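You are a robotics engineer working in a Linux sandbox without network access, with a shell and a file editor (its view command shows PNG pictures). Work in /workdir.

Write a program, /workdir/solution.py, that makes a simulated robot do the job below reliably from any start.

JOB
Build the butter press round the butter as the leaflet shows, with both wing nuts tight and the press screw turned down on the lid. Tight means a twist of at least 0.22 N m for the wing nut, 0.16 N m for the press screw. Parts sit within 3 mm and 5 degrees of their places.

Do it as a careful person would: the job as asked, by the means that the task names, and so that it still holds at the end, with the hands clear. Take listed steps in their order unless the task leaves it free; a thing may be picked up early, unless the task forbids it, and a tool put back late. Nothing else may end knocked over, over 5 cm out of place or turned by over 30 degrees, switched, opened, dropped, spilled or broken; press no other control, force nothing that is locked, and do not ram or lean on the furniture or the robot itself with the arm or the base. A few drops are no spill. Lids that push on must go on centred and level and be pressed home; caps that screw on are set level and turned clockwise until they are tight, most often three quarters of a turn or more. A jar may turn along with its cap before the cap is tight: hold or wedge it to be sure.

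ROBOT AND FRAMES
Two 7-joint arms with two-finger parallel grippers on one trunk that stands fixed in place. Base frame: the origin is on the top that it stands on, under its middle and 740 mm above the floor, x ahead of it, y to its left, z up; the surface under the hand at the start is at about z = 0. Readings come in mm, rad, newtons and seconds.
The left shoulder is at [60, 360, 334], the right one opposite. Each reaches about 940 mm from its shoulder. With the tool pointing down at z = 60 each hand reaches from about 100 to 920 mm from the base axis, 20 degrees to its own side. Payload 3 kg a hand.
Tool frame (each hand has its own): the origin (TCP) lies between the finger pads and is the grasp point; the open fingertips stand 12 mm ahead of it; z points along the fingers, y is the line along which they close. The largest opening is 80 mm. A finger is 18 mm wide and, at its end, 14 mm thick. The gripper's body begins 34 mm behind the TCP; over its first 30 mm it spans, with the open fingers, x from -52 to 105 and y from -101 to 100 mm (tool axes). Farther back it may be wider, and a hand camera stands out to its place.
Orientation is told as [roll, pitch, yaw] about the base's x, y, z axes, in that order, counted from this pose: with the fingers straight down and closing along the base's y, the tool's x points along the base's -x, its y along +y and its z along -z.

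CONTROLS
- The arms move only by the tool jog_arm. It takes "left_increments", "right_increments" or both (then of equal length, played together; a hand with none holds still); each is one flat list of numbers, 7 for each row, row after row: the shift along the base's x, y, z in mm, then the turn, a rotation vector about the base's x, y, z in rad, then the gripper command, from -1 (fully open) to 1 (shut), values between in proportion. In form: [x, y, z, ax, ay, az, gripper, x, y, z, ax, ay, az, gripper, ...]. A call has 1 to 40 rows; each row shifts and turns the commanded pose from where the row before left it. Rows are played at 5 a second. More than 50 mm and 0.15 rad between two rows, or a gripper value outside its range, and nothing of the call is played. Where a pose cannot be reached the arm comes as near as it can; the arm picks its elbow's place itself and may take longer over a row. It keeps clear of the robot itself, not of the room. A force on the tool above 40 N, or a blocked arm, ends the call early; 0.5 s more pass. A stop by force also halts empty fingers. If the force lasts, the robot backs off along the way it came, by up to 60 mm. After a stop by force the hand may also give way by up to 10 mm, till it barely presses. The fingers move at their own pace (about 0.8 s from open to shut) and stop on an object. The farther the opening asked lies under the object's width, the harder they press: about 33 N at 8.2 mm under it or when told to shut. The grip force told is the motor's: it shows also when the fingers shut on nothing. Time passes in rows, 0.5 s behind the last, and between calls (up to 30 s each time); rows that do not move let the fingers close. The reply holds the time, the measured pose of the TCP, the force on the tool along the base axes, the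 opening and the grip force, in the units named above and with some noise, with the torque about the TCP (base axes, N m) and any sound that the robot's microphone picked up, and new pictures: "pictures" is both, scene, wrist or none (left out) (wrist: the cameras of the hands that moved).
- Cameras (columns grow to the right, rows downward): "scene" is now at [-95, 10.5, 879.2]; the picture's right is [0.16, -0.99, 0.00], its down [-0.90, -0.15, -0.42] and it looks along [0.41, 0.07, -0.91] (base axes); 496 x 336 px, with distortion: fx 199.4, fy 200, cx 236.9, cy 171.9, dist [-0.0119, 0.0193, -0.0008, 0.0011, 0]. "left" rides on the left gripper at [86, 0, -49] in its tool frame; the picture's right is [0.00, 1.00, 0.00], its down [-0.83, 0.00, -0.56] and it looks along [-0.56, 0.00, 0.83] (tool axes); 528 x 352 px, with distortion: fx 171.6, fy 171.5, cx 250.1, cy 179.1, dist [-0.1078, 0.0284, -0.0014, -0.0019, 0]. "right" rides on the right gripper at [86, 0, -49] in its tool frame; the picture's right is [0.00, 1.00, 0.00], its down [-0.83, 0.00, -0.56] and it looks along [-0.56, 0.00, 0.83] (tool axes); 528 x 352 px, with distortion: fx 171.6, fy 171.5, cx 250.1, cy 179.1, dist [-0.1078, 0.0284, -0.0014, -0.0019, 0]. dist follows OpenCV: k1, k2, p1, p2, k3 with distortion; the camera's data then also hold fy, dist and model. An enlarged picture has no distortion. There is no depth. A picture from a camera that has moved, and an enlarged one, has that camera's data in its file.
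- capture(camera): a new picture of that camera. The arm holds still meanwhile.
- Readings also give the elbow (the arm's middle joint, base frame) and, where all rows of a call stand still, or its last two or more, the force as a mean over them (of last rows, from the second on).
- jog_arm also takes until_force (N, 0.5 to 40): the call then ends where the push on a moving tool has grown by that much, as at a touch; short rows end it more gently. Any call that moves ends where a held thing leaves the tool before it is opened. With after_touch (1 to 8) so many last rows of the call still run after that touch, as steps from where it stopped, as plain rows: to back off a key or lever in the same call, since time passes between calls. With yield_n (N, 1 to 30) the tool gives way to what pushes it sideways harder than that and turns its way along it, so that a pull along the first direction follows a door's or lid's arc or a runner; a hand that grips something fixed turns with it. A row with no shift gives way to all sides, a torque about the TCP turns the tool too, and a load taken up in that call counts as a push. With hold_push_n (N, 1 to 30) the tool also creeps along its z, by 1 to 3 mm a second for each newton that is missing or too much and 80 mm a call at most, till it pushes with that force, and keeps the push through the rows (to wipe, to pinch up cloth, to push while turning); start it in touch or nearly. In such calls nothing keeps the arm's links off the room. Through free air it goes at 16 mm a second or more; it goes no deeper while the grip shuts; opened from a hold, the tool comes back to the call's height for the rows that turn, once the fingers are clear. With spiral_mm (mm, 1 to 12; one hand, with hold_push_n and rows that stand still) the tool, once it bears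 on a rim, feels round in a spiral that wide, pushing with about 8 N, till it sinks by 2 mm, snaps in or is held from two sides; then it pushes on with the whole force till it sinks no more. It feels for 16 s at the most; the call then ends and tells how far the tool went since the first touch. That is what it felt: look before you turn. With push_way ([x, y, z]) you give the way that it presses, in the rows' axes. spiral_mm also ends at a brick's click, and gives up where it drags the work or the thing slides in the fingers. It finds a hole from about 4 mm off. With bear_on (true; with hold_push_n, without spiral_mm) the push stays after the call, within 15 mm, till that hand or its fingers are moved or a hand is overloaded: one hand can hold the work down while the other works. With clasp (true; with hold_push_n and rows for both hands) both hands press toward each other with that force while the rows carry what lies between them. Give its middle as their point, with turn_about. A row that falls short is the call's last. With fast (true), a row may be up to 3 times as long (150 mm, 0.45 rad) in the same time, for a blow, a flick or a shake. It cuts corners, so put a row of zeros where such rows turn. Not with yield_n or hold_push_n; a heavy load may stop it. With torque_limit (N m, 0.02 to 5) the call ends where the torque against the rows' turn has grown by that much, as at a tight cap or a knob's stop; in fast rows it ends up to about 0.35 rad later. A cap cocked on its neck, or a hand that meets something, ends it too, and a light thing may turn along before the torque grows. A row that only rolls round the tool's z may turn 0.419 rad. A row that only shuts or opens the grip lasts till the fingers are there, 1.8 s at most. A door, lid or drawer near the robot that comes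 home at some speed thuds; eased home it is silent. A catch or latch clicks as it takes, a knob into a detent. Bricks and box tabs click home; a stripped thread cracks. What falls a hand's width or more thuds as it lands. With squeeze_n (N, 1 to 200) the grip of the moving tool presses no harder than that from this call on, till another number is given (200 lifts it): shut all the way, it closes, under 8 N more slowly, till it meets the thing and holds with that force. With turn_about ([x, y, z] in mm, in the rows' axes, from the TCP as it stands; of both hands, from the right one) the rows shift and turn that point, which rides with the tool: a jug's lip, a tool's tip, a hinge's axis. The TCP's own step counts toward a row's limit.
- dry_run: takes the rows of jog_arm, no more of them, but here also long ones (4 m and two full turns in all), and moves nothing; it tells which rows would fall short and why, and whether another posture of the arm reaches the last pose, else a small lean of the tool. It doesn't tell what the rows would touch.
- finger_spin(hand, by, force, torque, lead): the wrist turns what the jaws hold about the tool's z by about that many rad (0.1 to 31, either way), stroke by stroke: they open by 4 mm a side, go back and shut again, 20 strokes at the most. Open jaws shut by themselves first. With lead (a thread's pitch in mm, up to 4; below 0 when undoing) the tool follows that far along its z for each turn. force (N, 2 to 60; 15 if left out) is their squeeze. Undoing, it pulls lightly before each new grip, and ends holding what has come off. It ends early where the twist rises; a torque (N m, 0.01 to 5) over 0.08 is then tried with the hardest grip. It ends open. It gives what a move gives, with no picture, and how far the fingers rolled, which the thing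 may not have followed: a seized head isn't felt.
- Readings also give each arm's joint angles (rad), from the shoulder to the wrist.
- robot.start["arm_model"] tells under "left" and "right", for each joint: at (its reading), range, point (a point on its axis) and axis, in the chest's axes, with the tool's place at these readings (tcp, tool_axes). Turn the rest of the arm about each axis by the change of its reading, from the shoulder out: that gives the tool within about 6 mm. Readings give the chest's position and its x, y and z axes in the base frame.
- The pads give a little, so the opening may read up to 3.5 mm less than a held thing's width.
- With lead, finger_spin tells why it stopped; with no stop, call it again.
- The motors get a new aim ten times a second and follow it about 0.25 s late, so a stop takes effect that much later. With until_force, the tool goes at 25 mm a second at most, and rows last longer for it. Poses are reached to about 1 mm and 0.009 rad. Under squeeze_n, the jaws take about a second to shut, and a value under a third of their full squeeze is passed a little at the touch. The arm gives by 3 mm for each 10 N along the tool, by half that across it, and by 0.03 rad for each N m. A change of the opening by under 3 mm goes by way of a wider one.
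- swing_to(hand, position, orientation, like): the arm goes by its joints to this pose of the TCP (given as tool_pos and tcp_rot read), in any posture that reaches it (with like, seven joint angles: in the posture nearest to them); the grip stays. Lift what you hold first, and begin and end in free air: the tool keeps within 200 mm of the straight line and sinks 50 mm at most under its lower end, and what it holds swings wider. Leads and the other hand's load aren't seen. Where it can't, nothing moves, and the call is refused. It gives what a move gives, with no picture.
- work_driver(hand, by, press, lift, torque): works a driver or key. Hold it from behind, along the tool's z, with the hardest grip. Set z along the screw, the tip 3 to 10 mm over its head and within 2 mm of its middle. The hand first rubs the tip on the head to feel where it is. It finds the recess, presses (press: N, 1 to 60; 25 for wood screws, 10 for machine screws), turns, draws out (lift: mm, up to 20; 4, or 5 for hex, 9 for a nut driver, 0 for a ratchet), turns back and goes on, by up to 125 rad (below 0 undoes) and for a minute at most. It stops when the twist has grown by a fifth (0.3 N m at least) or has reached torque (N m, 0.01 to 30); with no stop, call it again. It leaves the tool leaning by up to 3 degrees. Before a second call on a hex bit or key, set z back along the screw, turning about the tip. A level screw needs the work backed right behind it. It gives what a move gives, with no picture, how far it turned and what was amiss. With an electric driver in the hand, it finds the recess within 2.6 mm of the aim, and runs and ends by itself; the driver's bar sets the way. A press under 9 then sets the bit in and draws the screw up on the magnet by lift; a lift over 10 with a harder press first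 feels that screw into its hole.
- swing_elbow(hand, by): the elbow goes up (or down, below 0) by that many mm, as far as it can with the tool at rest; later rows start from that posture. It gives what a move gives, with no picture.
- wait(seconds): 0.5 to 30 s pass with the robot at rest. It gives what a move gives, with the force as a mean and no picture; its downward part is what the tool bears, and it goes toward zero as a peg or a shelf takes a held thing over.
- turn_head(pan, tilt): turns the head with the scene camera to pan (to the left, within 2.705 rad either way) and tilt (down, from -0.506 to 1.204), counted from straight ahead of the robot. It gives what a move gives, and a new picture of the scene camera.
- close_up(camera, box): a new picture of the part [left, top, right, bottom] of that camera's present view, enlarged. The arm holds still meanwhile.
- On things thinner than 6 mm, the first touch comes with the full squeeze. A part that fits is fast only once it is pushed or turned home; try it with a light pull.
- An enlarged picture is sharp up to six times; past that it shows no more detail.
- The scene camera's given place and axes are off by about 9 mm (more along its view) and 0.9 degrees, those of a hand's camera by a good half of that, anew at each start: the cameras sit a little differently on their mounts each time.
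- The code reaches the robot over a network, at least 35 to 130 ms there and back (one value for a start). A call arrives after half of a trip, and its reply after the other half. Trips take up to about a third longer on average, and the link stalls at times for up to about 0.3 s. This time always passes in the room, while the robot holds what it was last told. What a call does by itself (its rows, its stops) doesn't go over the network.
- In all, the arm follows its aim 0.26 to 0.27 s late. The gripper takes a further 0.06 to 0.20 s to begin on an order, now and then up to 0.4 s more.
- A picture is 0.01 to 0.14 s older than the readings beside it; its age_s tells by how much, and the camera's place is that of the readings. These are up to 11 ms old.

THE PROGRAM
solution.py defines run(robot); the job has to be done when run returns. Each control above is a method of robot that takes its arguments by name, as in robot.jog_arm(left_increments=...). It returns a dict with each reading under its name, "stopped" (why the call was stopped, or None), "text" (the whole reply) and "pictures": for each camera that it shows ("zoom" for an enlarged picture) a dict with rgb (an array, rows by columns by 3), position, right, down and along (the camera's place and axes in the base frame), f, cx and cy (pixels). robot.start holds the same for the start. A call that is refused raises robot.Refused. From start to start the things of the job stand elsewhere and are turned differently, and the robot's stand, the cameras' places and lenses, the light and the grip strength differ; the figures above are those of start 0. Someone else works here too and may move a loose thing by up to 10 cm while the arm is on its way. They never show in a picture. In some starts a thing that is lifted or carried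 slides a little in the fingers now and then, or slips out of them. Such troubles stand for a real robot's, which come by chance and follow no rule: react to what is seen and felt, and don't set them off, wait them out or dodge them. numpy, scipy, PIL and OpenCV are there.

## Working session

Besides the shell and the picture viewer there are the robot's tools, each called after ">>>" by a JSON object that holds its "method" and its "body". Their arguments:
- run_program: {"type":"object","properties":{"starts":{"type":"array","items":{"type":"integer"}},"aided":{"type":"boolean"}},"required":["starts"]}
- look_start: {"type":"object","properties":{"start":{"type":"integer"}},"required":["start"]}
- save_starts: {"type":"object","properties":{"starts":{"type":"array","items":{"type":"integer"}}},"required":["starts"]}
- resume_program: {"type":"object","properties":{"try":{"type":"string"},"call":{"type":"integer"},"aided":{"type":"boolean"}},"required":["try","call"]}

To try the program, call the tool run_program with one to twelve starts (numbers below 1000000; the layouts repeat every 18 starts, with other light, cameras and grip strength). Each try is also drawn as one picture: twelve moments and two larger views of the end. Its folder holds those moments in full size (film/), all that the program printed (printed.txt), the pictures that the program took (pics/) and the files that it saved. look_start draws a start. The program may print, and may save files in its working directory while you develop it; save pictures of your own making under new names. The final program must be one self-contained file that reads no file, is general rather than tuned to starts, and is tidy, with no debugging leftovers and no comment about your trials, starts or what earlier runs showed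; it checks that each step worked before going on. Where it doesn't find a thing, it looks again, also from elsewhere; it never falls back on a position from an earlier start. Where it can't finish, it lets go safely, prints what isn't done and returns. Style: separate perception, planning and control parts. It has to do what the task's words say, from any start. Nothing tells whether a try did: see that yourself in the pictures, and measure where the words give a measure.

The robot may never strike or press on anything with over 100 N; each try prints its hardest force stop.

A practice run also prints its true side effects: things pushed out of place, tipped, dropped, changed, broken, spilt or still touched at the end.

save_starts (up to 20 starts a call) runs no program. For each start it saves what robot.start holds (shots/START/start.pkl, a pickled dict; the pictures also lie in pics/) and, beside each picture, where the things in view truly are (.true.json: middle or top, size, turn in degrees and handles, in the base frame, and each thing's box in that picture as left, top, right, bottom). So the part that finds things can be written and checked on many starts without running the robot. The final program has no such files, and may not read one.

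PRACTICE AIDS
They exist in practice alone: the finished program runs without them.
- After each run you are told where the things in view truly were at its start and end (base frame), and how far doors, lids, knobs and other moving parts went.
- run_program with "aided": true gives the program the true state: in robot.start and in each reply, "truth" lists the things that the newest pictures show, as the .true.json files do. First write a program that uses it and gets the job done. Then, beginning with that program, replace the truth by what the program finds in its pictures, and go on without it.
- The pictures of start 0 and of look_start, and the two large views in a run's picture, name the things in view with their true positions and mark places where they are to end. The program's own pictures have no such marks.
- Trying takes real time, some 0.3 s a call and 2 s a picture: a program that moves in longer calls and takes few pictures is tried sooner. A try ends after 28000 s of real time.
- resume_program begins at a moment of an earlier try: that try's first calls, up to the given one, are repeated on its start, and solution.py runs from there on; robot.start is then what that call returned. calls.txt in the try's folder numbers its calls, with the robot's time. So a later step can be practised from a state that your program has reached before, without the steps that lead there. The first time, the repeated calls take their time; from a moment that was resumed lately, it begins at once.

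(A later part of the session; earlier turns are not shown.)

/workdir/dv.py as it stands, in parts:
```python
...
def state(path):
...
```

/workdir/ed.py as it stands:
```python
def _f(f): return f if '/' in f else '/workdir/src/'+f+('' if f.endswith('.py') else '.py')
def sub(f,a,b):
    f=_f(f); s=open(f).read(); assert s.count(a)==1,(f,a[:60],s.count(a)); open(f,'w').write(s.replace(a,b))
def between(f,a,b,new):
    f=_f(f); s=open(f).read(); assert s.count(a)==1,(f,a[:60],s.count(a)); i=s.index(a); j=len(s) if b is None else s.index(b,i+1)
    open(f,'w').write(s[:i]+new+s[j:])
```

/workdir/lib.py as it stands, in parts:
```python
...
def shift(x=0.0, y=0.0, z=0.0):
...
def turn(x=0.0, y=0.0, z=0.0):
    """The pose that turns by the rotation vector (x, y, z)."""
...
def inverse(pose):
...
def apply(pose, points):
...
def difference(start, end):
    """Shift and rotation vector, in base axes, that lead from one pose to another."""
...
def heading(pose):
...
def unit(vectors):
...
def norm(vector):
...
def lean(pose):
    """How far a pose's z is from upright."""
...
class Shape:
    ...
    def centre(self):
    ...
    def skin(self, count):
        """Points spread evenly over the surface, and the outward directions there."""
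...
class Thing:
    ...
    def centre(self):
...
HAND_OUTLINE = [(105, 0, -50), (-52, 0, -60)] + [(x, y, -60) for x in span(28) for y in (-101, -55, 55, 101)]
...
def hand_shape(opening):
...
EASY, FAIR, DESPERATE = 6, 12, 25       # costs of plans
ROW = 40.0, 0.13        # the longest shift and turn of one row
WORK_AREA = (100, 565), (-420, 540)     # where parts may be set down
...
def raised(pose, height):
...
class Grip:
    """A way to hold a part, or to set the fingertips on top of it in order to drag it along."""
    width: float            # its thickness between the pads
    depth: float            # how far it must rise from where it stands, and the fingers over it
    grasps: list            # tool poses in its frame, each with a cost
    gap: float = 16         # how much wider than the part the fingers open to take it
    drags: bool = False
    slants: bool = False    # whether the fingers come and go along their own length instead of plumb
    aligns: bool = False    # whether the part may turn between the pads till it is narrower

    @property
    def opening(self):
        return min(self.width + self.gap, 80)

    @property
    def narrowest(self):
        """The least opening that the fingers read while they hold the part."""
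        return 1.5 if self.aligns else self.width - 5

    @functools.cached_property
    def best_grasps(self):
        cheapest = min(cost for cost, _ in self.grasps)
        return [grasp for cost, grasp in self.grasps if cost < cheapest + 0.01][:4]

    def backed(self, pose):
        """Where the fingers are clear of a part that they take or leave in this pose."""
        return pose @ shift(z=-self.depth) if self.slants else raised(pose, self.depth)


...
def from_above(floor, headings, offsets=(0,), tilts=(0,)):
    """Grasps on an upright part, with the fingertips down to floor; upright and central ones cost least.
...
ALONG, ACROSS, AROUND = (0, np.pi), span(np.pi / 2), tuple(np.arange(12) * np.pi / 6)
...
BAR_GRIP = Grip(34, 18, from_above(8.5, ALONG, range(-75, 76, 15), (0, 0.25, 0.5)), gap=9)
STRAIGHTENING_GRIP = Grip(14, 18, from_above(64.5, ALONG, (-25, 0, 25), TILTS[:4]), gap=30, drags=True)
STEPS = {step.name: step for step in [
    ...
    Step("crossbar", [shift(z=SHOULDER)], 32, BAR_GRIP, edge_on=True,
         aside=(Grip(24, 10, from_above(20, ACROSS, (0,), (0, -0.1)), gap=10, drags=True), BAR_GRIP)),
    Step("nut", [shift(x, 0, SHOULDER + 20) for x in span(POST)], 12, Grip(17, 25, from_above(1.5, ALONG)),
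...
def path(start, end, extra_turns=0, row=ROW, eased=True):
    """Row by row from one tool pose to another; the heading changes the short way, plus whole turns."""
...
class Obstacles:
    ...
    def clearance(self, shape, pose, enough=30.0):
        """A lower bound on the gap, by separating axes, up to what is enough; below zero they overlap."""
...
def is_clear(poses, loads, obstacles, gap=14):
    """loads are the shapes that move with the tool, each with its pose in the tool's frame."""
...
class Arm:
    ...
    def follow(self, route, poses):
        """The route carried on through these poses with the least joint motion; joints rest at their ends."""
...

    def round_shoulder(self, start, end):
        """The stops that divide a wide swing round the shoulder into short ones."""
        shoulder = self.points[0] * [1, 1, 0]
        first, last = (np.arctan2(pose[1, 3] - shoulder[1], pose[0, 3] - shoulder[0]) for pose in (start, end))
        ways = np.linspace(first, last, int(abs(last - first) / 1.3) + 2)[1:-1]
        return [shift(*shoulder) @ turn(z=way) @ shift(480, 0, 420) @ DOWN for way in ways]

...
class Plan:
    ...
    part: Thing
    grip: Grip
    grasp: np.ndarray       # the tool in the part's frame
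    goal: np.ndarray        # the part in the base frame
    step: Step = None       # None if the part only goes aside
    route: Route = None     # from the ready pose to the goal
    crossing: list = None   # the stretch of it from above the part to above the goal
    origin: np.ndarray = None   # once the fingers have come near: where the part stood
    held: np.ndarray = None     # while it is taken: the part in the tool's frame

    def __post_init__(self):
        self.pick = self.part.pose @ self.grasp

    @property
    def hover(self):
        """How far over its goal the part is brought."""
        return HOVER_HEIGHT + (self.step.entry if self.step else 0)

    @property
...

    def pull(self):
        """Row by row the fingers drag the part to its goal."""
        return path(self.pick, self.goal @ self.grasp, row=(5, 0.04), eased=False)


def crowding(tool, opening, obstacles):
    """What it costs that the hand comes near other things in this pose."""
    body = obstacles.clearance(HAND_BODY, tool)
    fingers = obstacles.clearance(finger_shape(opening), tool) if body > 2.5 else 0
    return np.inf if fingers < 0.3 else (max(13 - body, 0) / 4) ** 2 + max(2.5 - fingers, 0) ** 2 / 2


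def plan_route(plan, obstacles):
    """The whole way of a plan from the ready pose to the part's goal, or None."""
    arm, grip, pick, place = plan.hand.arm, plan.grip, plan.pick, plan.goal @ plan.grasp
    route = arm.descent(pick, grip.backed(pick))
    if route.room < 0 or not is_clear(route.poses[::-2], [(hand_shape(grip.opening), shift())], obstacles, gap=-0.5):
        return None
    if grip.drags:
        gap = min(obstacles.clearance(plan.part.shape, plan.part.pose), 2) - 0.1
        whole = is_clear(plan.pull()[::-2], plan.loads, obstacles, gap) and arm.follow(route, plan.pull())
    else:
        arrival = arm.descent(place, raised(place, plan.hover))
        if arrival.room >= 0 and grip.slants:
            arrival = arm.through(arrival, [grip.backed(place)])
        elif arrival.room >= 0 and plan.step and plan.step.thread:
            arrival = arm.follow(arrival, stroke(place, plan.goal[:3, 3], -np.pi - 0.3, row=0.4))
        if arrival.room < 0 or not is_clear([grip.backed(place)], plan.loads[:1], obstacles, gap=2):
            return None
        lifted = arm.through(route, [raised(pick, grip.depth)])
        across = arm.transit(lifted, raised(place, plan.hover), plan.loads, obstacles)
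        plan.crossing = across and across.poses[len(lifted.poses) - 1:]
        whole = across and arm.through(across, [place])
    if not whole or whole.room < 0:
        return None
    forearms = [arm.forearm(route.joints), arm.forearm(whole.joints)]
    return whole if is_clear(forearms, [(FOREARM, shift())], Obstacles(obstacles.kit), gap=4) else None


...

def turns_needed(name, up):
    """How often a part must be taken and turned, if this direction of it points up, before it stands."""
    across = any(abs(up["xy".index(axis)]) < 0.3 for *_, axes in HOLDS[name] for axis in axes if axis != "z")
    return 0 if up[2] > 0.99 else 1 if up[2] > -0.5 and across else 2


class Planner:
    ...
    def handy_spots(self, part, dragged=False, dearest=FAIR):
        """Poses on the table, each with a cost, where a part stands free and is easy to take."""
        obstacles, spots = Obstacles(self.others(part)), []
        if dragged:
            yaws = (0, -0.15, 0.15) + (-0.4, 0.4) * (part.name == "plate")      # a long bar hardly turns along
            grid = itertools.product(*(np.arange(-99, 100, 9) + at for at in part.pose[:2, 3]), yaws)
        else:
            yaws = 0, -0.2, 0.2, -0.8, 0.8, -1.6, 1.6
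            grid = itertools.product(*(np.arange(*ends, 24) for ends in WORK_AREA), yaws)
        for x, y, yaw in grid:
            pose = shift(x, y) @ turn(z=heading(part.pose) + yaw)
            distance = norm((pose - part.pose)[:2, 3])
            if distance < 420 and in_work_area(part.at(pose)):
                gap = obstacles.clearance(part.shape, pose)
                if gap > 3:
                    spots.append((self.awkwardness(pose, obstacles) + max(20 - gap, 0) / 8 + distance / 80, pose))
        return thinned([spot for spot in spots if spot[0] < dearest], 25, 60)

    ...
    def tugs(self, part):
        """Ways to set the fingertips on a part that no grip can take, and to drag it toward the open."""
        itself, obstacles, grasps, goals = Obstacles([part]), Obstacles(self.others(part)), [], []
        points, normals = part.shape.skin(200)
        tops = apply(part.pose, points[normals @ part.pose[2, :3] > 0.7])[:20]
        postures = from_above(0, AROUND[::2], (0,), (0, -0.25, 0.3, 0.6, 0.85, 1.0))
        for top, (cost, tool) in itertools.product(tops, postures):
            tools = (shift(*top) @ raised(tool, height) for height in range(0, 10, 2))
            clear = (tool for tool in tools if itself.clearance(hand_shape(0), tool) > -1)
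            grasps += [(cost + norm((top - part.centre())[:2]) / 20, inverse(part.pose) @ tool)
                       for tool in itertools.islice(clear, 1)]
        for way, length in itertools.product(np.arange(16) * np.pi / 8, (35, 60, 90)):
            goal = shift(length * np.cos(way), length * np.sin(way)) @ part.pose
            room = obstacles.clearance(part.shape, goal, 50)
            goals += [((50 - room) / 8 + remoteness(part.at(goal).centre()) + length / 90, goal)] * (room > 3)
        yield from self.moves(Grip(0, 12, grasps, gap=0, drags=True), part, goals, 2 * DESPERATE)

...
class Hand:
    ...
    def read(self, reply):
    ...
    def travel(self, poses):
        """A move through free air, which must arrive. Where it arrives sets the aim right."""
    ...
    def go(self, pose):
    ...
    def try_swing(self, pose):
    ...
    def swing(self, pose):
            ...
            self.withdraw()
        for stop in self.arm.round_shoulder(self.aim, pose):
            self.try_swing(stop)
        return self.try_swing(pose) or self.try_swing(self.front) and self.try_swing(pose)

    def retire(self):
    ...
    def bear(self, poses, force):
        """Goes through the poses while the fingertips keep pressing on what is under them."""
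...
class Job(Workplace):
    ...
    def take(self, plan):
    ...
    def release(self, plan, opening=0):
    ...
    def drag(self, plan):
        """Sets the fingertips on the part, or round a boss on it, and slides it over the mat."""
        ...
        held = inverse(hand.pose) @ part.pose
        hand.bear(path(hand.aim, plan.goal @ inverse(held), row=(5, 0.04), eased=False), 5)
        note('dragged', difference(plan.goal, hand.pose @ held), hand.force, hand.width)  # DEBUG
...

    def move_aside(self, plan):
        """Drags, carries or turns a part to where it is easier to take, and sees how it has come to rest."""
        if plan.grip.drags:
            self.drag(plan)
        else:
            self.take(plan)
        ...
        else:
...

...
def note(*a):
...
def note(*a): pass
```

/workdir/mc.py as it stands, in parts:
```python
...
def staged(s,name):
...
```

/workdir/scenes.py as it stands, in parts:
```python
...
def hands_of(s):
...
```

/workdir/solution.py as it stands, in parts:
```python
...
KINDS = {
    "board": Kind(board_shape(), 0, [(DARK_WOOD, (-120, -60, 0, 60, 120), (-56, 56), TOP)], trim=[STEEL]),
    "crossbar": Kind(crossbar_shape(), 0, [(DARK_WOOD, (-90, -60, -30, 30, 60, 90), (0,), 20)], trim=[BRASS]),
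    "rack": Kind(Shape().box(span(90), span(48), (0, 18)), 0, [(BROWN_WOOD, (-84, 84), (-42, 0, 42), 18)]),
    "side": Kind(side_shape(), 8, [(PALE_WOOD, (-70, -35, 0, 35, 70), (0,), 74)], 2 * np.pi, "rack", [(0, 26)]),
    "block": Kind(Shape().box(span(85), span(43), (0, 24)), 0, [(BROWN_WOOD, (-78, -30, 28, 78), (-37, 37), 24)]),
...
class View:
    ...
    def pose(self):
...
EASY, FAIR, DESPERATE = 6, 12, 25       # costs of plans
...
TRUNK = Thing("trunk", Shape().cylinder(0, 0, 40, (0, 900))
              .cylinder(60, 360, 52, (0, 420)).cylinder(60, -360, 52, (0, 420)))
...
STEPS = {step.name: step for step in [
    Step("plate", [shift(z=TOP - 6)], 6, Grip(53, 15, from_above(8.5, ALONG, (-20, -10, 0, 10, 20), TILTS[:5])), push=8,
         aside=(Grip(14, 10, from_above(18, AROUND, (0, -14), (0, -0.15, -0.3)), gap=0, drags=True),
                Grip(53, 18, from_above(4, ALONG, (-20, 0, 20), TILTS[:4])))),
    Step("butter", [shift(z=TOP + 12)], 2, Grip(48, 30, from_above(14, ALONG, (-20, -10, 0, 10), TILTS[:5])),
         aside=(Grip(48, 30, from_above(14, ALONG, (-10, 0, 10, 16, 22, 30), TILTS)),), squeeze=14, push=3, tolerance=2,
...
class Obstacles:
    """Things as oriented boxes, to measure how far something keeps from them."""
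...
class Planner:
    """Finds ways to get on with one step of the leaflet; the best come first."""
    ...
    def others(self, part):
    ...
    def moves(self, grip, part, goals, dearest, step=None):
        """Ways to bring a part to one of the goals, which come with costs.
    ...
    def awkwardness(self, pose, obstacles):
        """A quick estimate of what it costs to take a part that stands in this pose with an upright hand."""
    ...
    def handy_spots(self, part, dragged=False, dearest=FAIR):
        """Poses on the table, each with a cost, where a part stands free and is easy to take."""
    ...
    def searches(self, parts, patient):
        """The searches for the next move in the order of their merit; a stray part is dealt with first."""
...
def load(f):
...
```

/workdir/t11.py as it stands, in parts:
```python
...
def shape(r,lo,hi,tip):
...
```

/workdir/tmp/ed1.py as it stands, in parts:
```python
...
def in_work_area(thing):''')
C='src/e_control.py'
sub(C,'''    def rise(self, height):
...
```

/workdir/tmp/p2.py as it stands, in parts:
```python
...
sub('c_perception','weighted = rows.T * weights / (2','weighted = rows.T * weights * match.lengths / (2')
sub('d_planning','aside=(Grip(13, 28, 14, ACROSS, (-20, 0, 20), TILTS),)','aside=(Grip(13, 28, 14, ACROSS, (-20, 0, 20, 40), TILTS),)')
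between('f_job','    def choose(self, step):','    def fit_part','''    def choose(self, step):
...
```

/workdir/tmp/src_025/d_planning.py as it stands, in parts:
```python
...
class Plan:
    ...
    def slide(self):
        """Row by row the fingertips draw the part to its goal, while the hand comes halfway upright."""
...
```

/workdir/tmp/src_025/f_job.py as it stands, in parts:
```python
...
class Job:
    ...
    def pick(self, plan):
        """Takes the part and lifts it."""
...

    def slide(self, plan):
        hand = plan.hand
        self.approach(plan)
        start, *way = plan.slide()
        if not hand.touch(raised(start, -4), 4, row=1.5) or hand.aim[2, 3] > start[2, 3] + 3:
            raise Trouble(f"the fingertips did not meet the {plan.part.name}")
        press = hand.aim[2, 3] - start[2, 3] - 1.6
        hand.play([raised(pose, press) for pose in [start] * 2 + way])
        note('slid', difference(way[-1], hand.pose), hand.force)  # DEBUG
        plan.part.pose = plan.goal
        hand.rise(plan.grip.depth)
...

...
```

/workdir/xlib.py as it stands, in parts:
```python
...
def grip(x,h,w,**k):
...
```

```bash
cd /workdir && python build.py final && cp solution.py tmp/final_B0.py && cat > m7.py <<'E'
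from vv import *
import glob
job=state('051_start335/state317.pkl')
shots,views=load('runs/051_start335/views.pkl')
print([(n,shots[n]['hand'],np.round(shots[n]['pose'][:3,3])) for n in (349,352,355,386,389,392)])
scene=[v for v in views if v[1]==359][-1][2]
scene=[TRUNK if t.name=='trunk' else t for t in scene]
for t in scene:
    if t.kind and t.name!='board': t.kind=KINDS[t.name]; t.shape=t.kind.shape
print([(t.name,np.round(t.pose[:2,3])) for t in scene if t.name in('clutter','leaflet','crossbar')])
bar=[t for t in scene if t.name=='crossbar'][0]; step=STEPS['crossbar']
P=Planner(step,list(step.seats),job.hands,scene)
for k,S in enumerate(P.searches([bar],True)):
    t0=time.time(); p=next(iter(S),None); print(k,p and (p.hand.side,round(p.cost,1),np.round(p.goal[:2,3]),np.round(p.grasp[:3,3])),round(time.time()-t0,1))
print('awk',P.awkwardness(bar.pose,Obstacles(P.others(bar))),[(round(c,1),np.round(p[:2,3])) for c,p in P.handy_spots(bar,True)][:6])
print([(round(p.cost,1),np.round(p.goal[:2,3])) for p in itertools.islice(P.moves(step.aside[0],bar,P.handy_spots(bar,True),DESPERATE),4)])
xs=[]
for d in glob.glob('runs/051_*'):
    s,v=load(d+'/views.pkl'); xs+=[np.round(s[x[1]]['pose'][[0,2],3]) for x in v if x[0]=='  side view']
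xs=np.array(xs); print('side views x,z',np.percentile(xs,[0,50,90,100],axis=0))
E
./py m7.py
```

```text
[(349, 'left', array([418., 203., 347.])), (352, 'left', array([315.,  52., 347.])), (355, 'left', array([573., -79., 347.])), (386, 'left', array([417., 210., 347.])), (389, 'left', array([313.,  58., 347.])), (392, 'left', array([572., -73., 347.]))]
[('leaflet', array([545.,  49.])), ('leaflet', array([ 422., -516.])), ('leaflet', array([546.,  66.])), ('leaflet', array([544., 136.])), ('crossbar', array([478.,  53.])), ('clutter', array([255., 417.])), ('clutter', array([ 122., -566.])), ('clutter', array([ 230., -497.])), ('clutter', array([ 301., -584.])), ('clutter', array([123., 651.])), ('clutter', array([244., 462.]))]
0 None 0.0
1 None 1.0
2 None 0.0
3 None 0.6
4 ('left', np.float64(2.6), array([465.,  85.]), array([-19., -14.,  33.])) 0.5
awk inf [(np.float64(1.2), array([451., 143.])), (np.float64(4.7), array([460.,  71.])), (np.float64(5.6), array([460.,  44.])), (np.float64(6.9), array([460.,  17.]))]
[]
side views x,z [[330.  322. ]
 [407.  324. ]
 [437.9 324. ]
 [470.  325. ]]
```

```bash
cd /workdir && cat > tmp/e.py <<'E'
from ed import *
# swings keep away from the wall
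sub('d_planning', '''ROW = 40.0, 0.13 ''', '''SWING_FRONT = 520.0     # a hand that swings from farther ahead than this may sweep the wall
ROW = 40.0, 0.13 ''')
sub('d_planning', '''    def round_shoulder(self, start, end):''', '''    def drawn_in(self, pose):
        """The pose, or if it is too far ahead to swing from, one nearer the shoulder."""
        way = (pose[:3, 3] - self.points[0]) * [1, 1, 0]
        return pose if pose[0, 3] < SWING_FRONT else shift(*way * (SWING_FRONT - 40 - pose[0, 3]) / way[0]) @ pose

    def round_shoulder(self, start, end):''')
sub('e_control', '''        for stop in self.arm.round_shoulder(self.aim, pose):
            self.try_swing(stop)
        return self.try_swing(pose) or self.try_swing(self.front) and self.try_swing(pose)
''', '''        if self.aim[0, 3] > SWING_FRONT:
            self.go(self.arm.drawn_in(self.aim))
        near = self.arm.drawn_in(pose)
        for stop in self.arm.round_shoulder(self.aim, near):
            self.try_swing(stop)
        swung = self.try_swing(near) or self.try_swing(self.front) and self.try_swing(near)
        if swung and near is not pose:
            self.go(pose)
        return swung
''')
# a drag may go round a corner
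sub('d_planning', '''    held: np.ndarray = None     # while it is taken: the part in the tool's frame
''', '''    held: np.ndarray = None     # while it is taken: the part in the tool's frame
    bent: bool = False          # whether it is dragged first along its length, and then across
''')
between('d_planning', '''    def pull(self):''', '''def crowding(''', '''    def pull(self, start, end):
        """Row by row the fingers drag the part from one tool pose to another."""
        along = self.part.pose[:3, 0]
        corner = shift(*along * (along @ (end - start)[:3, 3])) @ start
        stops = [start] + [corner] * self.bent + [end]
        return [pose for a, b in zip(stops, stops[1:]) for pose in path(a, b, row=(5, 0.04), eased=False)]


''')
sub('d_planning', '''        whole = is_clear(plan.pull()[::-2], plan.loads, obstacles, gap) and arm.follow(route, plan.pull())
''', '''        plan.bent = grip.gap > 0 and not is_clear(plan.pull(pick, place)[::-2], plan.loads, obstacles, gap)
        pull = plan.pull(pick, place)
        whole = is_clear(pull[::-2], plan.loads, obstacles, gap) and arm.follow(route, pull)
''')
sub('f_job', "hand.bear(path(hand.aim, plan.goal @ inverse(held), row=(5, 0.04), eased=False), 5)", "hand.bear(plan.pull(hand.aim, plan.goal @ inverse(held)), 5)")
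# tugs near an arm's column
between('d_planning', '''        itself, obstacles, grasps, goals = Obstacles([part]), Obstacles(self.others(part)), [], []''', '''        for way, length in itertools.product(np.arange(16)''', '''        obstacles, goals = Obstacles(self.others(part)), []
        column = min((hand.arm.points[0, :2] for hand in self.hands), key=lambda at: norm(at - part.centre()[:2]))
''')
sub('d_planning', "yield from self.moves(Grip(0, 12, grasps, gap=0, drags=True), part, goals, 2 * DESPERATE)", "yield from self.moves(tugging_grip(part, column), part, goals, 2 * DESPERATE)")
sub('d_planning', '''def turns_needed(name, up):''', '''def tugging_grip(part, column):
    """Ways to set the fingertips on top of a part. Near an arm's column, the hand does best to point straight at it."""
    itself, grasps = Obstacles([part]), []
    points, normals = part.shape.skin(200)
    tops = list(apply(part.pose, points[normals @ part.pose[2, :3] > 0.7]))
    for top in tops[:16] + sorted(tops[16:], key=lambda top: -norm(top[:2] - column))[:16:2]:
        headings = np.add(AROUND[::2], np.arctan2(top[1] - column[1], top[0] - column[0]))
        for cost, tool in from_above(0, headings, (0,), (0, -0.25, -0.5, 0.3, 0.6, 0.85, 1.0)):
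            berth = np.linalg.norm(apply(shift(*top) @ tool, HAND_OUTLINE)[:, :2] - column, axis=1).min() - 101
            cost += norm((top - part.centre())[:2]) / 20 + (max(25 - berth, 0) / 10) ** 2
            tools = (shift(*top) @ raised(tool, height) for height in range(0, 10, 2) if berth > 0)
            clear = (tool for tool in tools if itself.clearance(hand_shape(0), tool) > -1)
            grasps += [(cost, inverse(part.pose) @ tool) for tool in itertools.islice(clear, 1)]
    return Grip(0, 12, grasps, gap=0, drags=True)


def turns_needed(name, up):''')
E
PYTHONPATH=. python tmp/e.py; python build.py; awk 'length>120 && !/# DEBUG/{print FILENAME": "FNR": "length}' src/*; ./py m7.py | sed -n 3,9p
cat > m8.py <<'E'
from mc import *
for s,at,yaw in ((0,(169,344),-78),(17,(160,355),-68)):
    scene=staged(s,'plate'); part=[t for t in scene if t.name=='plate'][0]; part.pose=shift(*at)@turn(z=np.radians(yaw))
    P=Planner(STEPS['plate'],list(STEPS['plate'].seats),hands_of(s),scene); seen=[]; t0=time.time()
    for p in P.tugs(part):
        if not any(map(p.is_like,seen)):
            seen.append(p); top=p.pick[:3,3]; out=unit((top-[60,360,0])*[1,1,0])
            print(s,p.hand.side,round(p.cost,1),top,'d',round(norm(top[:2]-[60,360])),'tilt',round(lean(p.pick),2),'off',round(float(abs(p.pick[:3,1]@out)),2),p.goal[:2,3],round(time.time()-t0,1))
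            if len(seen)>4: break
E
./py m8.py
```

```text
0 None 0.0
1 ('left', np.float64(1.0), array([451., 143.]), array([ 0.,  0., 32.])) 1.1
2 None 0.0
3 None 0.7
4 ('left', np.float64(2.6), array([465.,  85.]), array([21., 14., 33.])) 0.7
awk inf [(np.float64(1.2), array([451., 143.])), (np.float64(4.7), array([460.,  71.])), (np.float64(5.6), array([460.,  44.])), (np.float64(6.9), array([460.,  17.]))]
[(np.float64(1.0), array([451., 143.])), (np.float64(1.3), array([451., 143.])), (np.float64(1.6), array([451., 143.])), (np.float64(1.9), array([451., 143.]))]
0 right 11.1 [197. 309.  33.] d 146 tilt 0.5 off 0.0 [194. 319.] 0.1
0 right 13.1 [189. 323.  32.] d 134 tilt 0.5 off 0.0 [211. 302.] 0.2
0 left 14.1 [197. 309.  33.] d 146 tilt 0.85 off 0.87 [194. 319.] 0.2
0 left 15.8 [181. 304.  32.] d 133 tilt 1.0 off 0.87 [194. 319.] 0.3
0 right 16.1 [181. 304.  33.] d 133 tilt 0.5 off 0.0 [182. 312.] 0.3
17 right 13.7 [193. 325.  33.] d 138 tilt 0.5 off 0.0 [192. 342.] 0.1
17 left 18.6 [193. 325.  33.] d 138 tilt 0.85 off 0.0 [192. 368.] 0.2
17 left 19.1 [181. 333.  32.] d 124 tilt 1.0 off 0.0 [160. 320.] 0.2
17 right 20.3 [179. 318.  33.] d 126 tilt 0.5 off 0.0 [192. 342.] 0.3
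```

```bash
cd /workdir && cat > m9.py <<'E'
from mc import *
import glob,re
# the crossbar moved after the mould is built
rng=np.random.default_rng(int(sys.argv[1])); tally={}; t00=time.time()
states=[]
for d in sorted(glob.glob('runs/051_*')+glob.glob('runs/046_*')):
    log=open(d+'/log.txt').read().splitlines(); v=[l for l in log if ' verify ' in l and '<lid' in l]
    if v: states.append(d[5:]+'/state%s.pkl'%v[-1].split()[0])
while time.time()-t00<55:
    st=states[rng.integers(len(states))]
    try: job=state(st)
    except FileNotFoundError: continue
    part=[t for t in job.things if t.name=='crossbar'][0]; scene=job.scene
    for _ in range(30):
        a,d=rng.uniform(0,6.283),rng.uniform(50,100); p=shift(d*np.cos(a),d*np.sin(a))@part.pose@turn(z=rng.normal(0,.05))
        if Obstacles([t for t in scene if t is not part]).clearance(part.shape,p)>3: break
    else: continue
    part.pose=p; step=STEPS['crossbar']; P=Planner(step,list(step.seats),job.hands,scene); k,pl=-1,None
    for i,S in enumerate(P.searches([part],True)):
        pl=next(iter(S),None)
        if pl: k=i; break
    key=(k,bool(pl and pl.bent)); tally[key]=tally.get(key,0)+1
    if k not in(0,1,2): print(st,p[:2,3],round(np.degrees(heading(p))),'press',job.press.pose[:2,3],'leaf',min(t.pose[0,3] for t in scene if t.name=='leaflet' and abs(t.pose[1,3])<300).round(),k,flush=True)
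print(tally)
E
(./py m9.py 1 > tmp/o1 2>&1 &) ; ./py m9.py 2; sleep 4; cat tmp/o1
```

```text
051_start337/state365.pkl [516.  28.] 87 press [342.  80.] leaf 543.0 4
051_start337/state365.pkl [514. -46.] 92 press [342.  80.] leaf 543.0 4
051_start337/state365.pkl [512.  64.] 88 press [342.  80.] leaf 543.0 4
051_start337/state365.pkl [439.  93.] 87 press [342.  80.] leaf 543.0 4
051_start331/state316.pkl [495.  61.] 80 press [339.  33.] leaf 544.0 4
051_start337/state365.pkl [504.  68.] 89 press [342.  80.] leaf 543.0 4
051_start330/state365.pkl [79. 25.] 77 press [309.  47.] leaf 521.0 4
051_start331/state316.pkl [484.  75.] 84 press [339.  33.] leaf 544.0 4
051_start331/state316.pkl [472.  77.] 89 press [339.  33.] leaf 544.0 4
{(4, False): 9, (0, False): 49, (1, False): 23, (1, True): 2}
051_start337/state365.pkl [502. -20.] 87 press [342.  80.] leaf 543.0 4
051_start337/state365.pkl [449.  56.] 89 press [342.  80.] leaf 543.0 4
051_start331/state316.pkl [469.  58.] 86 press [339.  33.] leaf 544.0 4
051_start334/state305.pkl [399.   3.] 82 press [314.  59.] leaf 544.0 3
051_start337/state365.pkl [441.  90.] 91 press [342.  80.] leaf 543.0 4
051_start337/state365.pkl [495.  88.] 91 press [342.  80.] leaf 543.0 4
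051_start331/state316.pkl [485.  37.] 80 press [339.  33.] leaf 544.0 3
051_start337/state365.pkl [507.  33.] 89 press [342.  80.] leaf 543.0 4
051_start334/state305.pkl [511. -43.] 92 press [314.  59.] leaf 544.0 4
051_start337/state365.pkl [438. 103.] 88 press [342.  80.] leaf 543.0 3
{(0, False): 47, (4, False): 7, (1, False): 28, (3, False): 3, (1, True): 3}
```

```bash
cd /workdir && cat > tmp/e.py <<'E'
from ed import *
sub('d_planning', '''    drags: bool = False
''', '''    drags: bool = False
    firm: bool = False      # whether a part that is dragged is gripped as for lifting, rather than pressed on
''')
sub('d_planning', '''STRAIGHTENING_GRIP = ''', '''BAR_END_GRIP = Grip(34, 18, from_above(6, ALONG, (-112, -95, 95, 112), (0, 0.25, 0.5, 0.75)), 9, drags=True, firm=True)
STRAIGHTENING_GRIP = ''')
sub('d_planning', "(0, -0.1)), gap=10, drags=True), BAR_GRIP)),", "(0, -0.1)), gap=10, drags=True), BAR_END_GRIP, BAR_GRIP)),")
sub('d_planning', '''            grid = itertools.product(*(np.arange(-99, 100, 9) + at for at in part.pose[:2, 3]), yaws)
''', '''            shifts = np.r_[-99:100:9], np.r_[-198:-99:18, -99:100:9, 108:199:18]
            grid = itertools.product(*map(np.add, shifts, part.pose[:2, 3]), yaws)
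''')
sub('f_job', '''    def move_aside(self, plan):''', '''    def slide(self, plan):
        """Grips a long part by its end, and slides it over the mat."""
        self.take(plan)
        hand, held, plan.held = plan.hand, plan.held, None      # the mat bears it
        hand.travel(plan.pull(hand.aim, raised(plan.goal @ inverse(held), 1)))
        note('slid', difference(plan.goal, hand.pose @ held), hand.force, hand.width)  # DEBUG
        plan.part.pose = plan.goal
        self.release(plan)

    def move_aside(self, plan):''')
sub('f_job', '''        if plan.grip.drags:
            self.drag(plan)
''', '''        if plan.grip.firm:
            self.slide(plan)
        elif plan.grip.drags:
            self.drag(plan)
''')
E
PYTHONPATH=. python tmp/e.py; python build.py; awk 'length>120 && !/# DEBUG/{print FILENAME": "FNR": "length}' src/*
sed -i 's/key=(k,bool(pl and pl.bent))/key=(k,bool(pl and pl.bent),bool(pl and pl.grip.firm))/; s/<55:/<45:/' m9.py
(./py m9.py 1 > tmp/o1 2>&1 &) ; ./py m9.py 2; sleep 4; cat tmp/o1
```

```text
051_start337/state365.pkl [516.  28.] 87 press [342.  80.] leaf 543.0 4
051_start337/state365.pkl [514. -46.] 92 press [342.  80.] leaf 543.0 4
051_start337/state365.pkl [512.  64.] 88 press [342.  80.] leaf 543.0 4
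051_start337/state365.pkl [439.  93.] 87 press [342.  80.] leaf 543.0 4
051_start331/state316.pkl [495.  61.] 80 press [339.  33.] leaf 544.0 4
051_start337/state365.pkl [504.  68.] 89 press [342.  80.] leaf 543.0 4
051_start331/state316.pkl [484.  75.] 84 press [339.  33.] leaf 544.0 4
{(4, False, False): 7, (0, False, False): 44, (1, False, False): 20, (1, True, False): 1, (1, False, True): 1}
051_start337/state365.pkl [502. -20.] 87 press [342.  80.] leaf 543.0 4
051_start337/state365.pkl [449.  56.] 89 press [342.  80.] leaf 543.0 4
051_start331/state316.pkl [469.  58.] 86 press [339.  33.] leaf 544.0 4
051_start337/state365.pkl [441.  90.] 91 press [342.  80.] leaf 543.0 4
051_start337/state365.pkl [495.  88.] 91 press [342.  80.] leaf 543.0 4
051_start331/state316.pkl [485.  37.] 80 press [339.  33.] leaf 544.0 3
051_start337/state365.pkl [507.  33.] 89 press [342.  80.] leaf 543.0 4
051_start334/state305.pkl [511. -43.] 92 press [314.  59.] leaf 544.0 4
{(0, False, False): 41, (4, False, False): 7, (1, False, False): 18, (1, False, True): 1, (1, True, False): 3, (3, False, False): 1}
```

```bash
cd /workdir && cat > m10.py <<'E'
from mc import *
step=STEPS['crossbar']
for st,at,yaw in (('051_start337/state365.pkl',(439,93),87),('051_start337/state365.pkl',(504,68),89),('051_start331/state316.pkl',(469,58),86),('051_start331/state316.pkl',(495,61),80),('051_start334/state305.pkl',(511,-43),92)):
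    job=state(st); bar=[t for t in job.things if t.name=='crossbar'][0]; was=bar.pose[:2,3].copy(); bar.pose=shift(*at)@turn(z=np.radians(yaw))
    P=Planner(step,list(step.seats),job.hands,job.scene); spots=P.handy_spots(bar,True)
    print(st,'was',was,'now',at,'press',round(np.degrees(heading(job.press.pose))),[(t.name,t.pose[:2,3]) for t in job.scene if t.name in('rack','block','clutter') and t.pose[0,3]>330 and abs(t.pose[1,3])<450])
    print('  spots',[(round(float(c),1),p[:2,3]) for c,p in spots][:6])
    ob=Obstacles(P.others(bar))
    for g in step.aside[:2]:
        print('  picks',[(gr[:2,3],round(lean(bar.pose@gr),2)) for c,gr in g.grasps if crowding(bar.pose@gr,g.opening,ob)<20][:8],'moves',[(round(float(p.cost),1),p.goal[:2,3]) for p in itertools.islice(P.moves(g,bar,spots,DESPERATE),2)])
E
./py m10.py
```

```text
051_start337/state365.pkl was [456.   6.] now (439, 93) press 87 [('rack', array([457., 393.])), ('block', array([ 451., -238.])), ('clutter', array([ 566., -128.]))]
  spots []
  picks [(array([0., 0.]), 0.0), (array([0., 0.]), 0.1)] moves []
  picks [] moves []
051_start337/state365.pkl was [456.   6.] now (504, 68) press 87 [('rack', array([457., 393.])), ('block', array([ 451., -238.])), ('clutter', array([ 566., -128.]))]
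  spots []
  picks [(array([0., 0.]), 0.0), (array([0., 0.]), 0.1)] moves []
  picks [] moves []
051_start331/state316.pkl was [460. 134.] now (469, 58) press 90 [('rack', array([444., 378.])), ('block', array([ 455., -233.]))]
  spots [(4.4, array([460., 148.]))]
  picks [] moves []
  picks [] moves []
051_start331/state316.pkl was [460. 134.] now (495, 61) press 90 [('rack', array([444., 378.])), ('block', array([ 455., -233.]))]
  spots [(3.7, array([459., 142.]))]
  picks [(array([0., 0.]), 0.0)] moves []
  picks [] moves []
051_start334/state305.pkl was [464. -20.] now (511, -43) press 81 [('rack', array([451., 357.])), ('block', array([ 456., -254.])), ('clutter', array([ 565., -130.]))]
  spots [(5.7, array([466., -16.])), (6.2, array([466.,  11.])), (6.7, array([466.,  38.]))]
  picks [(array([0., 0.]), 0.1)] moves [(16.8, array([466.,  11.])), (17.0, array([466.,  11.]))]
  picks [] moves []
```

```bash
cd /workdir && ls && wc -l src/* && diff <(cat tmp/final_B0.py) solution.py | head -5; python build.py final && cp solution.py tmp/final_B1.py && diff tmp/final_B0.py tmp/final_B1.py
```

```text
allplan
ba1.py
ba2.py
ba3.py
ba4.py
build.py
dev.py
dev_reach.py
drops.py
dv.py
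e1.py
e2.py
e3.py
e4.py
ed.py
kin.py
lg
lib.py
m.py
m10.py
m2.py
m3.py
m4.py
m5.py
m6.py
m7.py
m8.py
m9.py
mc.py
mont.py
ov
pics
py
reg.py
runs
scenes.py
shots
solution.py
src
start0
t1.py
t10.py
t11.py
t12.py
t13.py
t14.py
t15.py
t16.py
t17.py
t18.py
t2.py
t20.py
t21.py
t22.py
t23.py
t24.py
t3.py
t4.py
t5.py
t6.py
t7.py
t8.py
t9.py
tl.py
tl2
tl2.py
tl3.py
tmp
tp
tp.py
vis0.py
vv.py
x1.py
x10.py
x11.py
x12.py
x13.py
x14.py
x15.py
x16.py
x2.py
x3.py
x4.py
x5.py
x6.py
x7.py
x8.py
x9.py
xlib.py
   249 src/a_geometry.py
   191 src/b_kit.py
   532 src/c_perception.py
   754 src/d_planning.py
   211 src/e_control.py
   602 src/f_job.py
  2539 total
978a979
> SWING_FRONT = 520.0     # a hand that swings from farther ahead than this may sweep the wall
1000a1002
>     firm: bool = False      # whether a part that is dragged is gripped as for lifting, rather than pressed on
1064a1067
> BAR_END_GRIP = Grip(34, 18, from_above(6, ALONG, (-112, -95, 95, 112), (0, 0.25, 0.5, 0.75)), 9, drags=True, firm=True)
1084c1087
<          aside=(Grip(24, 10, from_above(20, ACROSS, (0,), (0, -0.1)), gap=10, drags=True), BAR_GRIP)),
---
>          aside=(Grip(24, 10, from_above(20, ACROSS, (0,), (0, -0.1)), gap=10, drags=True), BAR_END_GRIP, BAR_GRIP)),
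1291a1295,1299
>     def drawn_in(self, pose):
>         """The pose, or if it is too far ahead to swing from, one nearer the shoulder."""
>         way = (pose[:3, 3] - self.points[0]) * [1, 1, 0]
>         return pose if pose[0, 3] < SWING_FRONT else shift(*way * (SWING_FRONT - 40 - pose[0, 3]) / way[0]) @ pose
> 
1370a1379
>     bent: bool = False          # whether it is dragged first along its length, and then across
1393,1395c1402,1407
<     def pull(self):
<         """Row by row the fingers drag the part to its goal."""
<         return path(self.pick, self.goal @ self.grasp, row=(5, 0.04), eased=False)
---
>     def pull(self, start, end):
>         """Row by row the fingers drag the part from one tool pose to another."""
>         along = self.part.pose[:3, 0]
>         corner = shift(*along * (along @ (end - start)[:3, 3])) @ start
>         stops = [start] + [corner] * self.bent + [end]
>         return [pose for a, b in zip(stops, stops[1:]) for pose in path(a, b, row=(5, 0.04), eased=False)]
1413c1425,1427
<         whole = is_clear(plan.pull()[::-2], plan.loads, obstacles, gap) and arm.follow(route, plan.pull())
---
>         plan.bent = grip.gap > 0 and not is_clear(plan.pull(pick, place)[::-2], plan.loads, obstacles, gap)
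>         pull = plan.pull(pick, place)
>         whole = is_clear(pull[::-2], plan.loads, obstacles, gap) and arm.follow(route, pull)
1452a1467,1482
> def tugging_grip(part, column):
>     """Ways to set the fingertips on top of a part. Near an arm's column, the hand does best to point straight at it."""
>     itself, grasps = Obstacles([part]), []
>     points, normals = part.shape.skin(200)
>     tops = list(apply(part.pose, points[normals @ part.pose[2, :3] > 0.7]))
>     for top in tops[:16] + sorted(tops[16:], key=lambda top: -norm(top[:2] - column))[:16:2]:
>         headings = np.add(AROUND[::2], np.arctan2(top[1] - column[1], top[0] - column[0]))
>         for cost, tool in from_above(0, headings, (0,), (0, -0.25, -0.5, 0.3, 0.6, 0.85, 1.0)):
>             berth = np.linalg.norm(apply(shift(*top) @ tool, HAND_OUTLINE)[:, :2] - column, axis=1).min() - 101
>             cost += norm((top - part.centre())[:2]) / 20 + (max(25 - berth, 0) / 10) ** 2
>             tools = (shift(*top) @ raised(tool, height) for height in range(0, 10, 2) if berth > 0)
>             clear = (tool for tool in tools if itself.clearance(hand_shape(0), tool) > -1)
>             grasps += [(cost, inverse(part.pose) @ tool) for tool in itertools.islice(clear, 1)]
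>     return Grip(0, 12, grasps, gap=0, drags=True)
> 
> 
1544c1574,1575
<             grid = itertools.product(*(np.arange(-99, 100, 9) + at for at in part.pose[:2, 3]), yaws)
---
>             shifts = np.r_[-99:100:9], np.r_[-198:-99:18, -99:100:9, 108:199:18]
>             grid = itertools.product(*map(np.add, shifts, part.pose[:2, 3]), yaws)
1645,1653c1676,1677
<         itself, obstacles, grasps, goals = Obstacles([part]), Obstacles(self.others(part)), [], []
<         points, normals = part.shape.skin(200)
<         tops = apply(part.pose, points[normals @ part.pose[2, :3] > 0.7])[:20]
<         postures = from_above(0, AROUND[::2], (0,), (0, -0.25, 0.3, 0.6, 0.85, 1.0))
<         for top, (cost, tool) in itertools.product(tops, postures):
<             tools = (shift(*top) @ raised(tool, height) for height in range(0, 10, 2))
<             clear = (tool for tool in tools if itself.clearance(hand_shape(0), tool) > -1)
<             grasps += [(cost + norm((top - part.centre())[:2]) / 20, inverse(part.pose) @ tool)
<                        for tool in itertools.islice(clear, 1)]
---
>         obstacles, goals = Obstacles(self.others(part)), []
>         column = min((hand.arm.points[0, :2] for hand in self.hands), key=lambda at: norm(at - part.centre()[:2]))
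1658c1682
<         yield from self.moves(Grip(0, 12, grasps, gap=0, drags=True), part, goals, 2 * DESPERATE)
---
>         yield from self.moves(tugging_grip(part, column), part, goals, 2 * DESPERATE)
1832c1856,1859
<         for stop in self.arm.round_shoulder(self.aim, pose):
---
>         if self.aim[0, 3] > SWING_FRONT:
>             self.go(self.arm.drawn_in(self.aim))
>         near = self.arm.drawn_in(pose)
>         for stop in self.arm.round_shoulder(self.aim, near):
1834c1861,1864
<         return self.try_swing(pose) or self.try_swing(self.front) and self.try_swing(pose)
---
>         swung = self.try_swing(near) or self.try_swing(self.front) and self.try_swing(near)
>         if swung and near is not pose:
>             self.go(pose)
>         return swung
2183c2213
<         hand.bear(path(hand.aim, plan.goal @ inverse(held), row=(5, 0.04), eased=False), 5)
---
>         hand.bear(plan.pull(hand.aim, plan.goal @ inverse(held)), 5)
2188a2219,2226
>     def slide(self, plan):
>         """Grips a long part by its end, and slides it over the mat."""
>         self.take(plan)
>         hand, held, plan.held = plan.hand, plan.held, None      # the mat bears it
>         hand.travel(plan.pull(hand.aim, raised(plan.goal @ inverse(held), 1)))
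>         plan.part.pose = plan.goal
>         self.release(plan)
> 
2191c2229,2231
<         if plan.grip.drags:
---
>         if plan.grip.firm:
>             self.slide(plan)
>         elif plan.grip.drags:
```

```bash
cd /workdir && grep -n "firm\|BAR_END_GRIP\|def slide\|self.slide" src/* && sed -n '/def slide/,/def /p' src/f_job.py && grep -n -B3 -A12 "plan.grip.firm" src/f_job.py && cat x15.py && cat ed.py
```

```text
src/c_perception.py:325:    firm = best_fit(views, part, others, FIRMLY_HELD + spin, as_gripped, inverse(held))
src/c_perception.py:327:    if loose > firm + .02: note('  held', firm, loose, difference(held, inverse(tool) @ slid.pose), part, slid)  # DEBUG
src/c_perception.py:328:    if loose > firm + (0.11 if single else 0.03):
src/c_perception.py:330:    return max(firm, loose)
src/d_planning.py:36:    firm: bool = False      # whether a part that is dragged is gripped as for lifting, rather than pressed on
src/d_planning.py:101:BAR_END_GRIP = Grip(34, 18, from_above(6, ALONG, (-112, -95, 95, 112), (0, 0.25, 0.5, 0.75)), 9, drags=True, firm=True)
src/d_planning.py:121:         aside=(Grip(24, 10, from_above(20, ACROSS, (0,), (0, -0.1)), gap=10, drags=True), BAR_END_GRIP, BAR_GRIP)),
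src/f_job.py:310:    def slide(self, plan):
src/f_job.py:321:        if plan.grip.firm:
src/f_job.py:322:            self.slide(plan)
    def slide(self, plan):
        """Grips a long part by its end, and slides it over the mat."""
        self.take(plan)
        hand, held, plan.held = plan.hand, plan.held, None      # the mat bears it
        hand.travel(plan.pull(hand.aim, raised(plan.goal @ inverse(held), 1)))
        note('slid', difference(plan.goal, hand.pose @ held), hand.force, hand.width)  # DEBUG
        plan.part.pose = plan.goal
        self.release(plan)

    def move_aside(self, plan):
318-
319-    def move_aside(self, plan):
320-        """Drags, carries or turns a part to where it is easier to take, and sees how it has come to rest."""
321:        if plan.grip.firm:
322-            self.slide(plan)
323-        elif plan.grip.drags:
324-            self.drag(plan)
325-        else:
326-            self.take(plan)
327-            self.carry(plan)
328-            self.set_down(plan, plan.goal, plan.hover)
329-        if plan.grip in STEPS[plan.part.name].aside:
330-            self.look_closely(plan.hand, plan.part, spin=0.4)
331-            self.plan = None
332-        else:
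333-            self.failed.append(plan)
def _work(self):
    self.persist(self.calibrate); self.persist(self.survey)
    self.persist(self.fit_part, STEPS['plate'])
Job.work = _work
_run = run
def run(robot):
    print(sorted(robot.start)[:30], list(robot.start.get('pictures') or []))
    if len(robot.start.get('pictures') or []) < 3 or 'arm_model' not in robot.start:
        first = pickle.load(open('/workdir/shots/306/start.pkl', 'rb'))
        pics = {s: robot.capture(camera=s)['pictures'][s] for s in ('left', 'right')}
        robot.start = {**first, **robot.wait(seconds=0.5), 'pictures': pics}
    _run(robot)
def _f(f): return f if '/' in f else '/workdir/src/'+f+('' if f.endswith('.py') else '.py')
def sub(f,a,b):
    f=_f(f); s=open(f).read(); assert s.count(a)==1,(f,a[:60],s.count(a)); open(f,'w').write(s.replace(a,b))
def between(f,a,b,new):
    f=_f(f); s=open(f).read(); assert s.count(a)==1,(f,a[:60],s.count(a)); i=s.index(a); j=len(s) if b is None else s.index(b,i+1)
    open(f,'w').write(s[:i]+new+s[j:])
```

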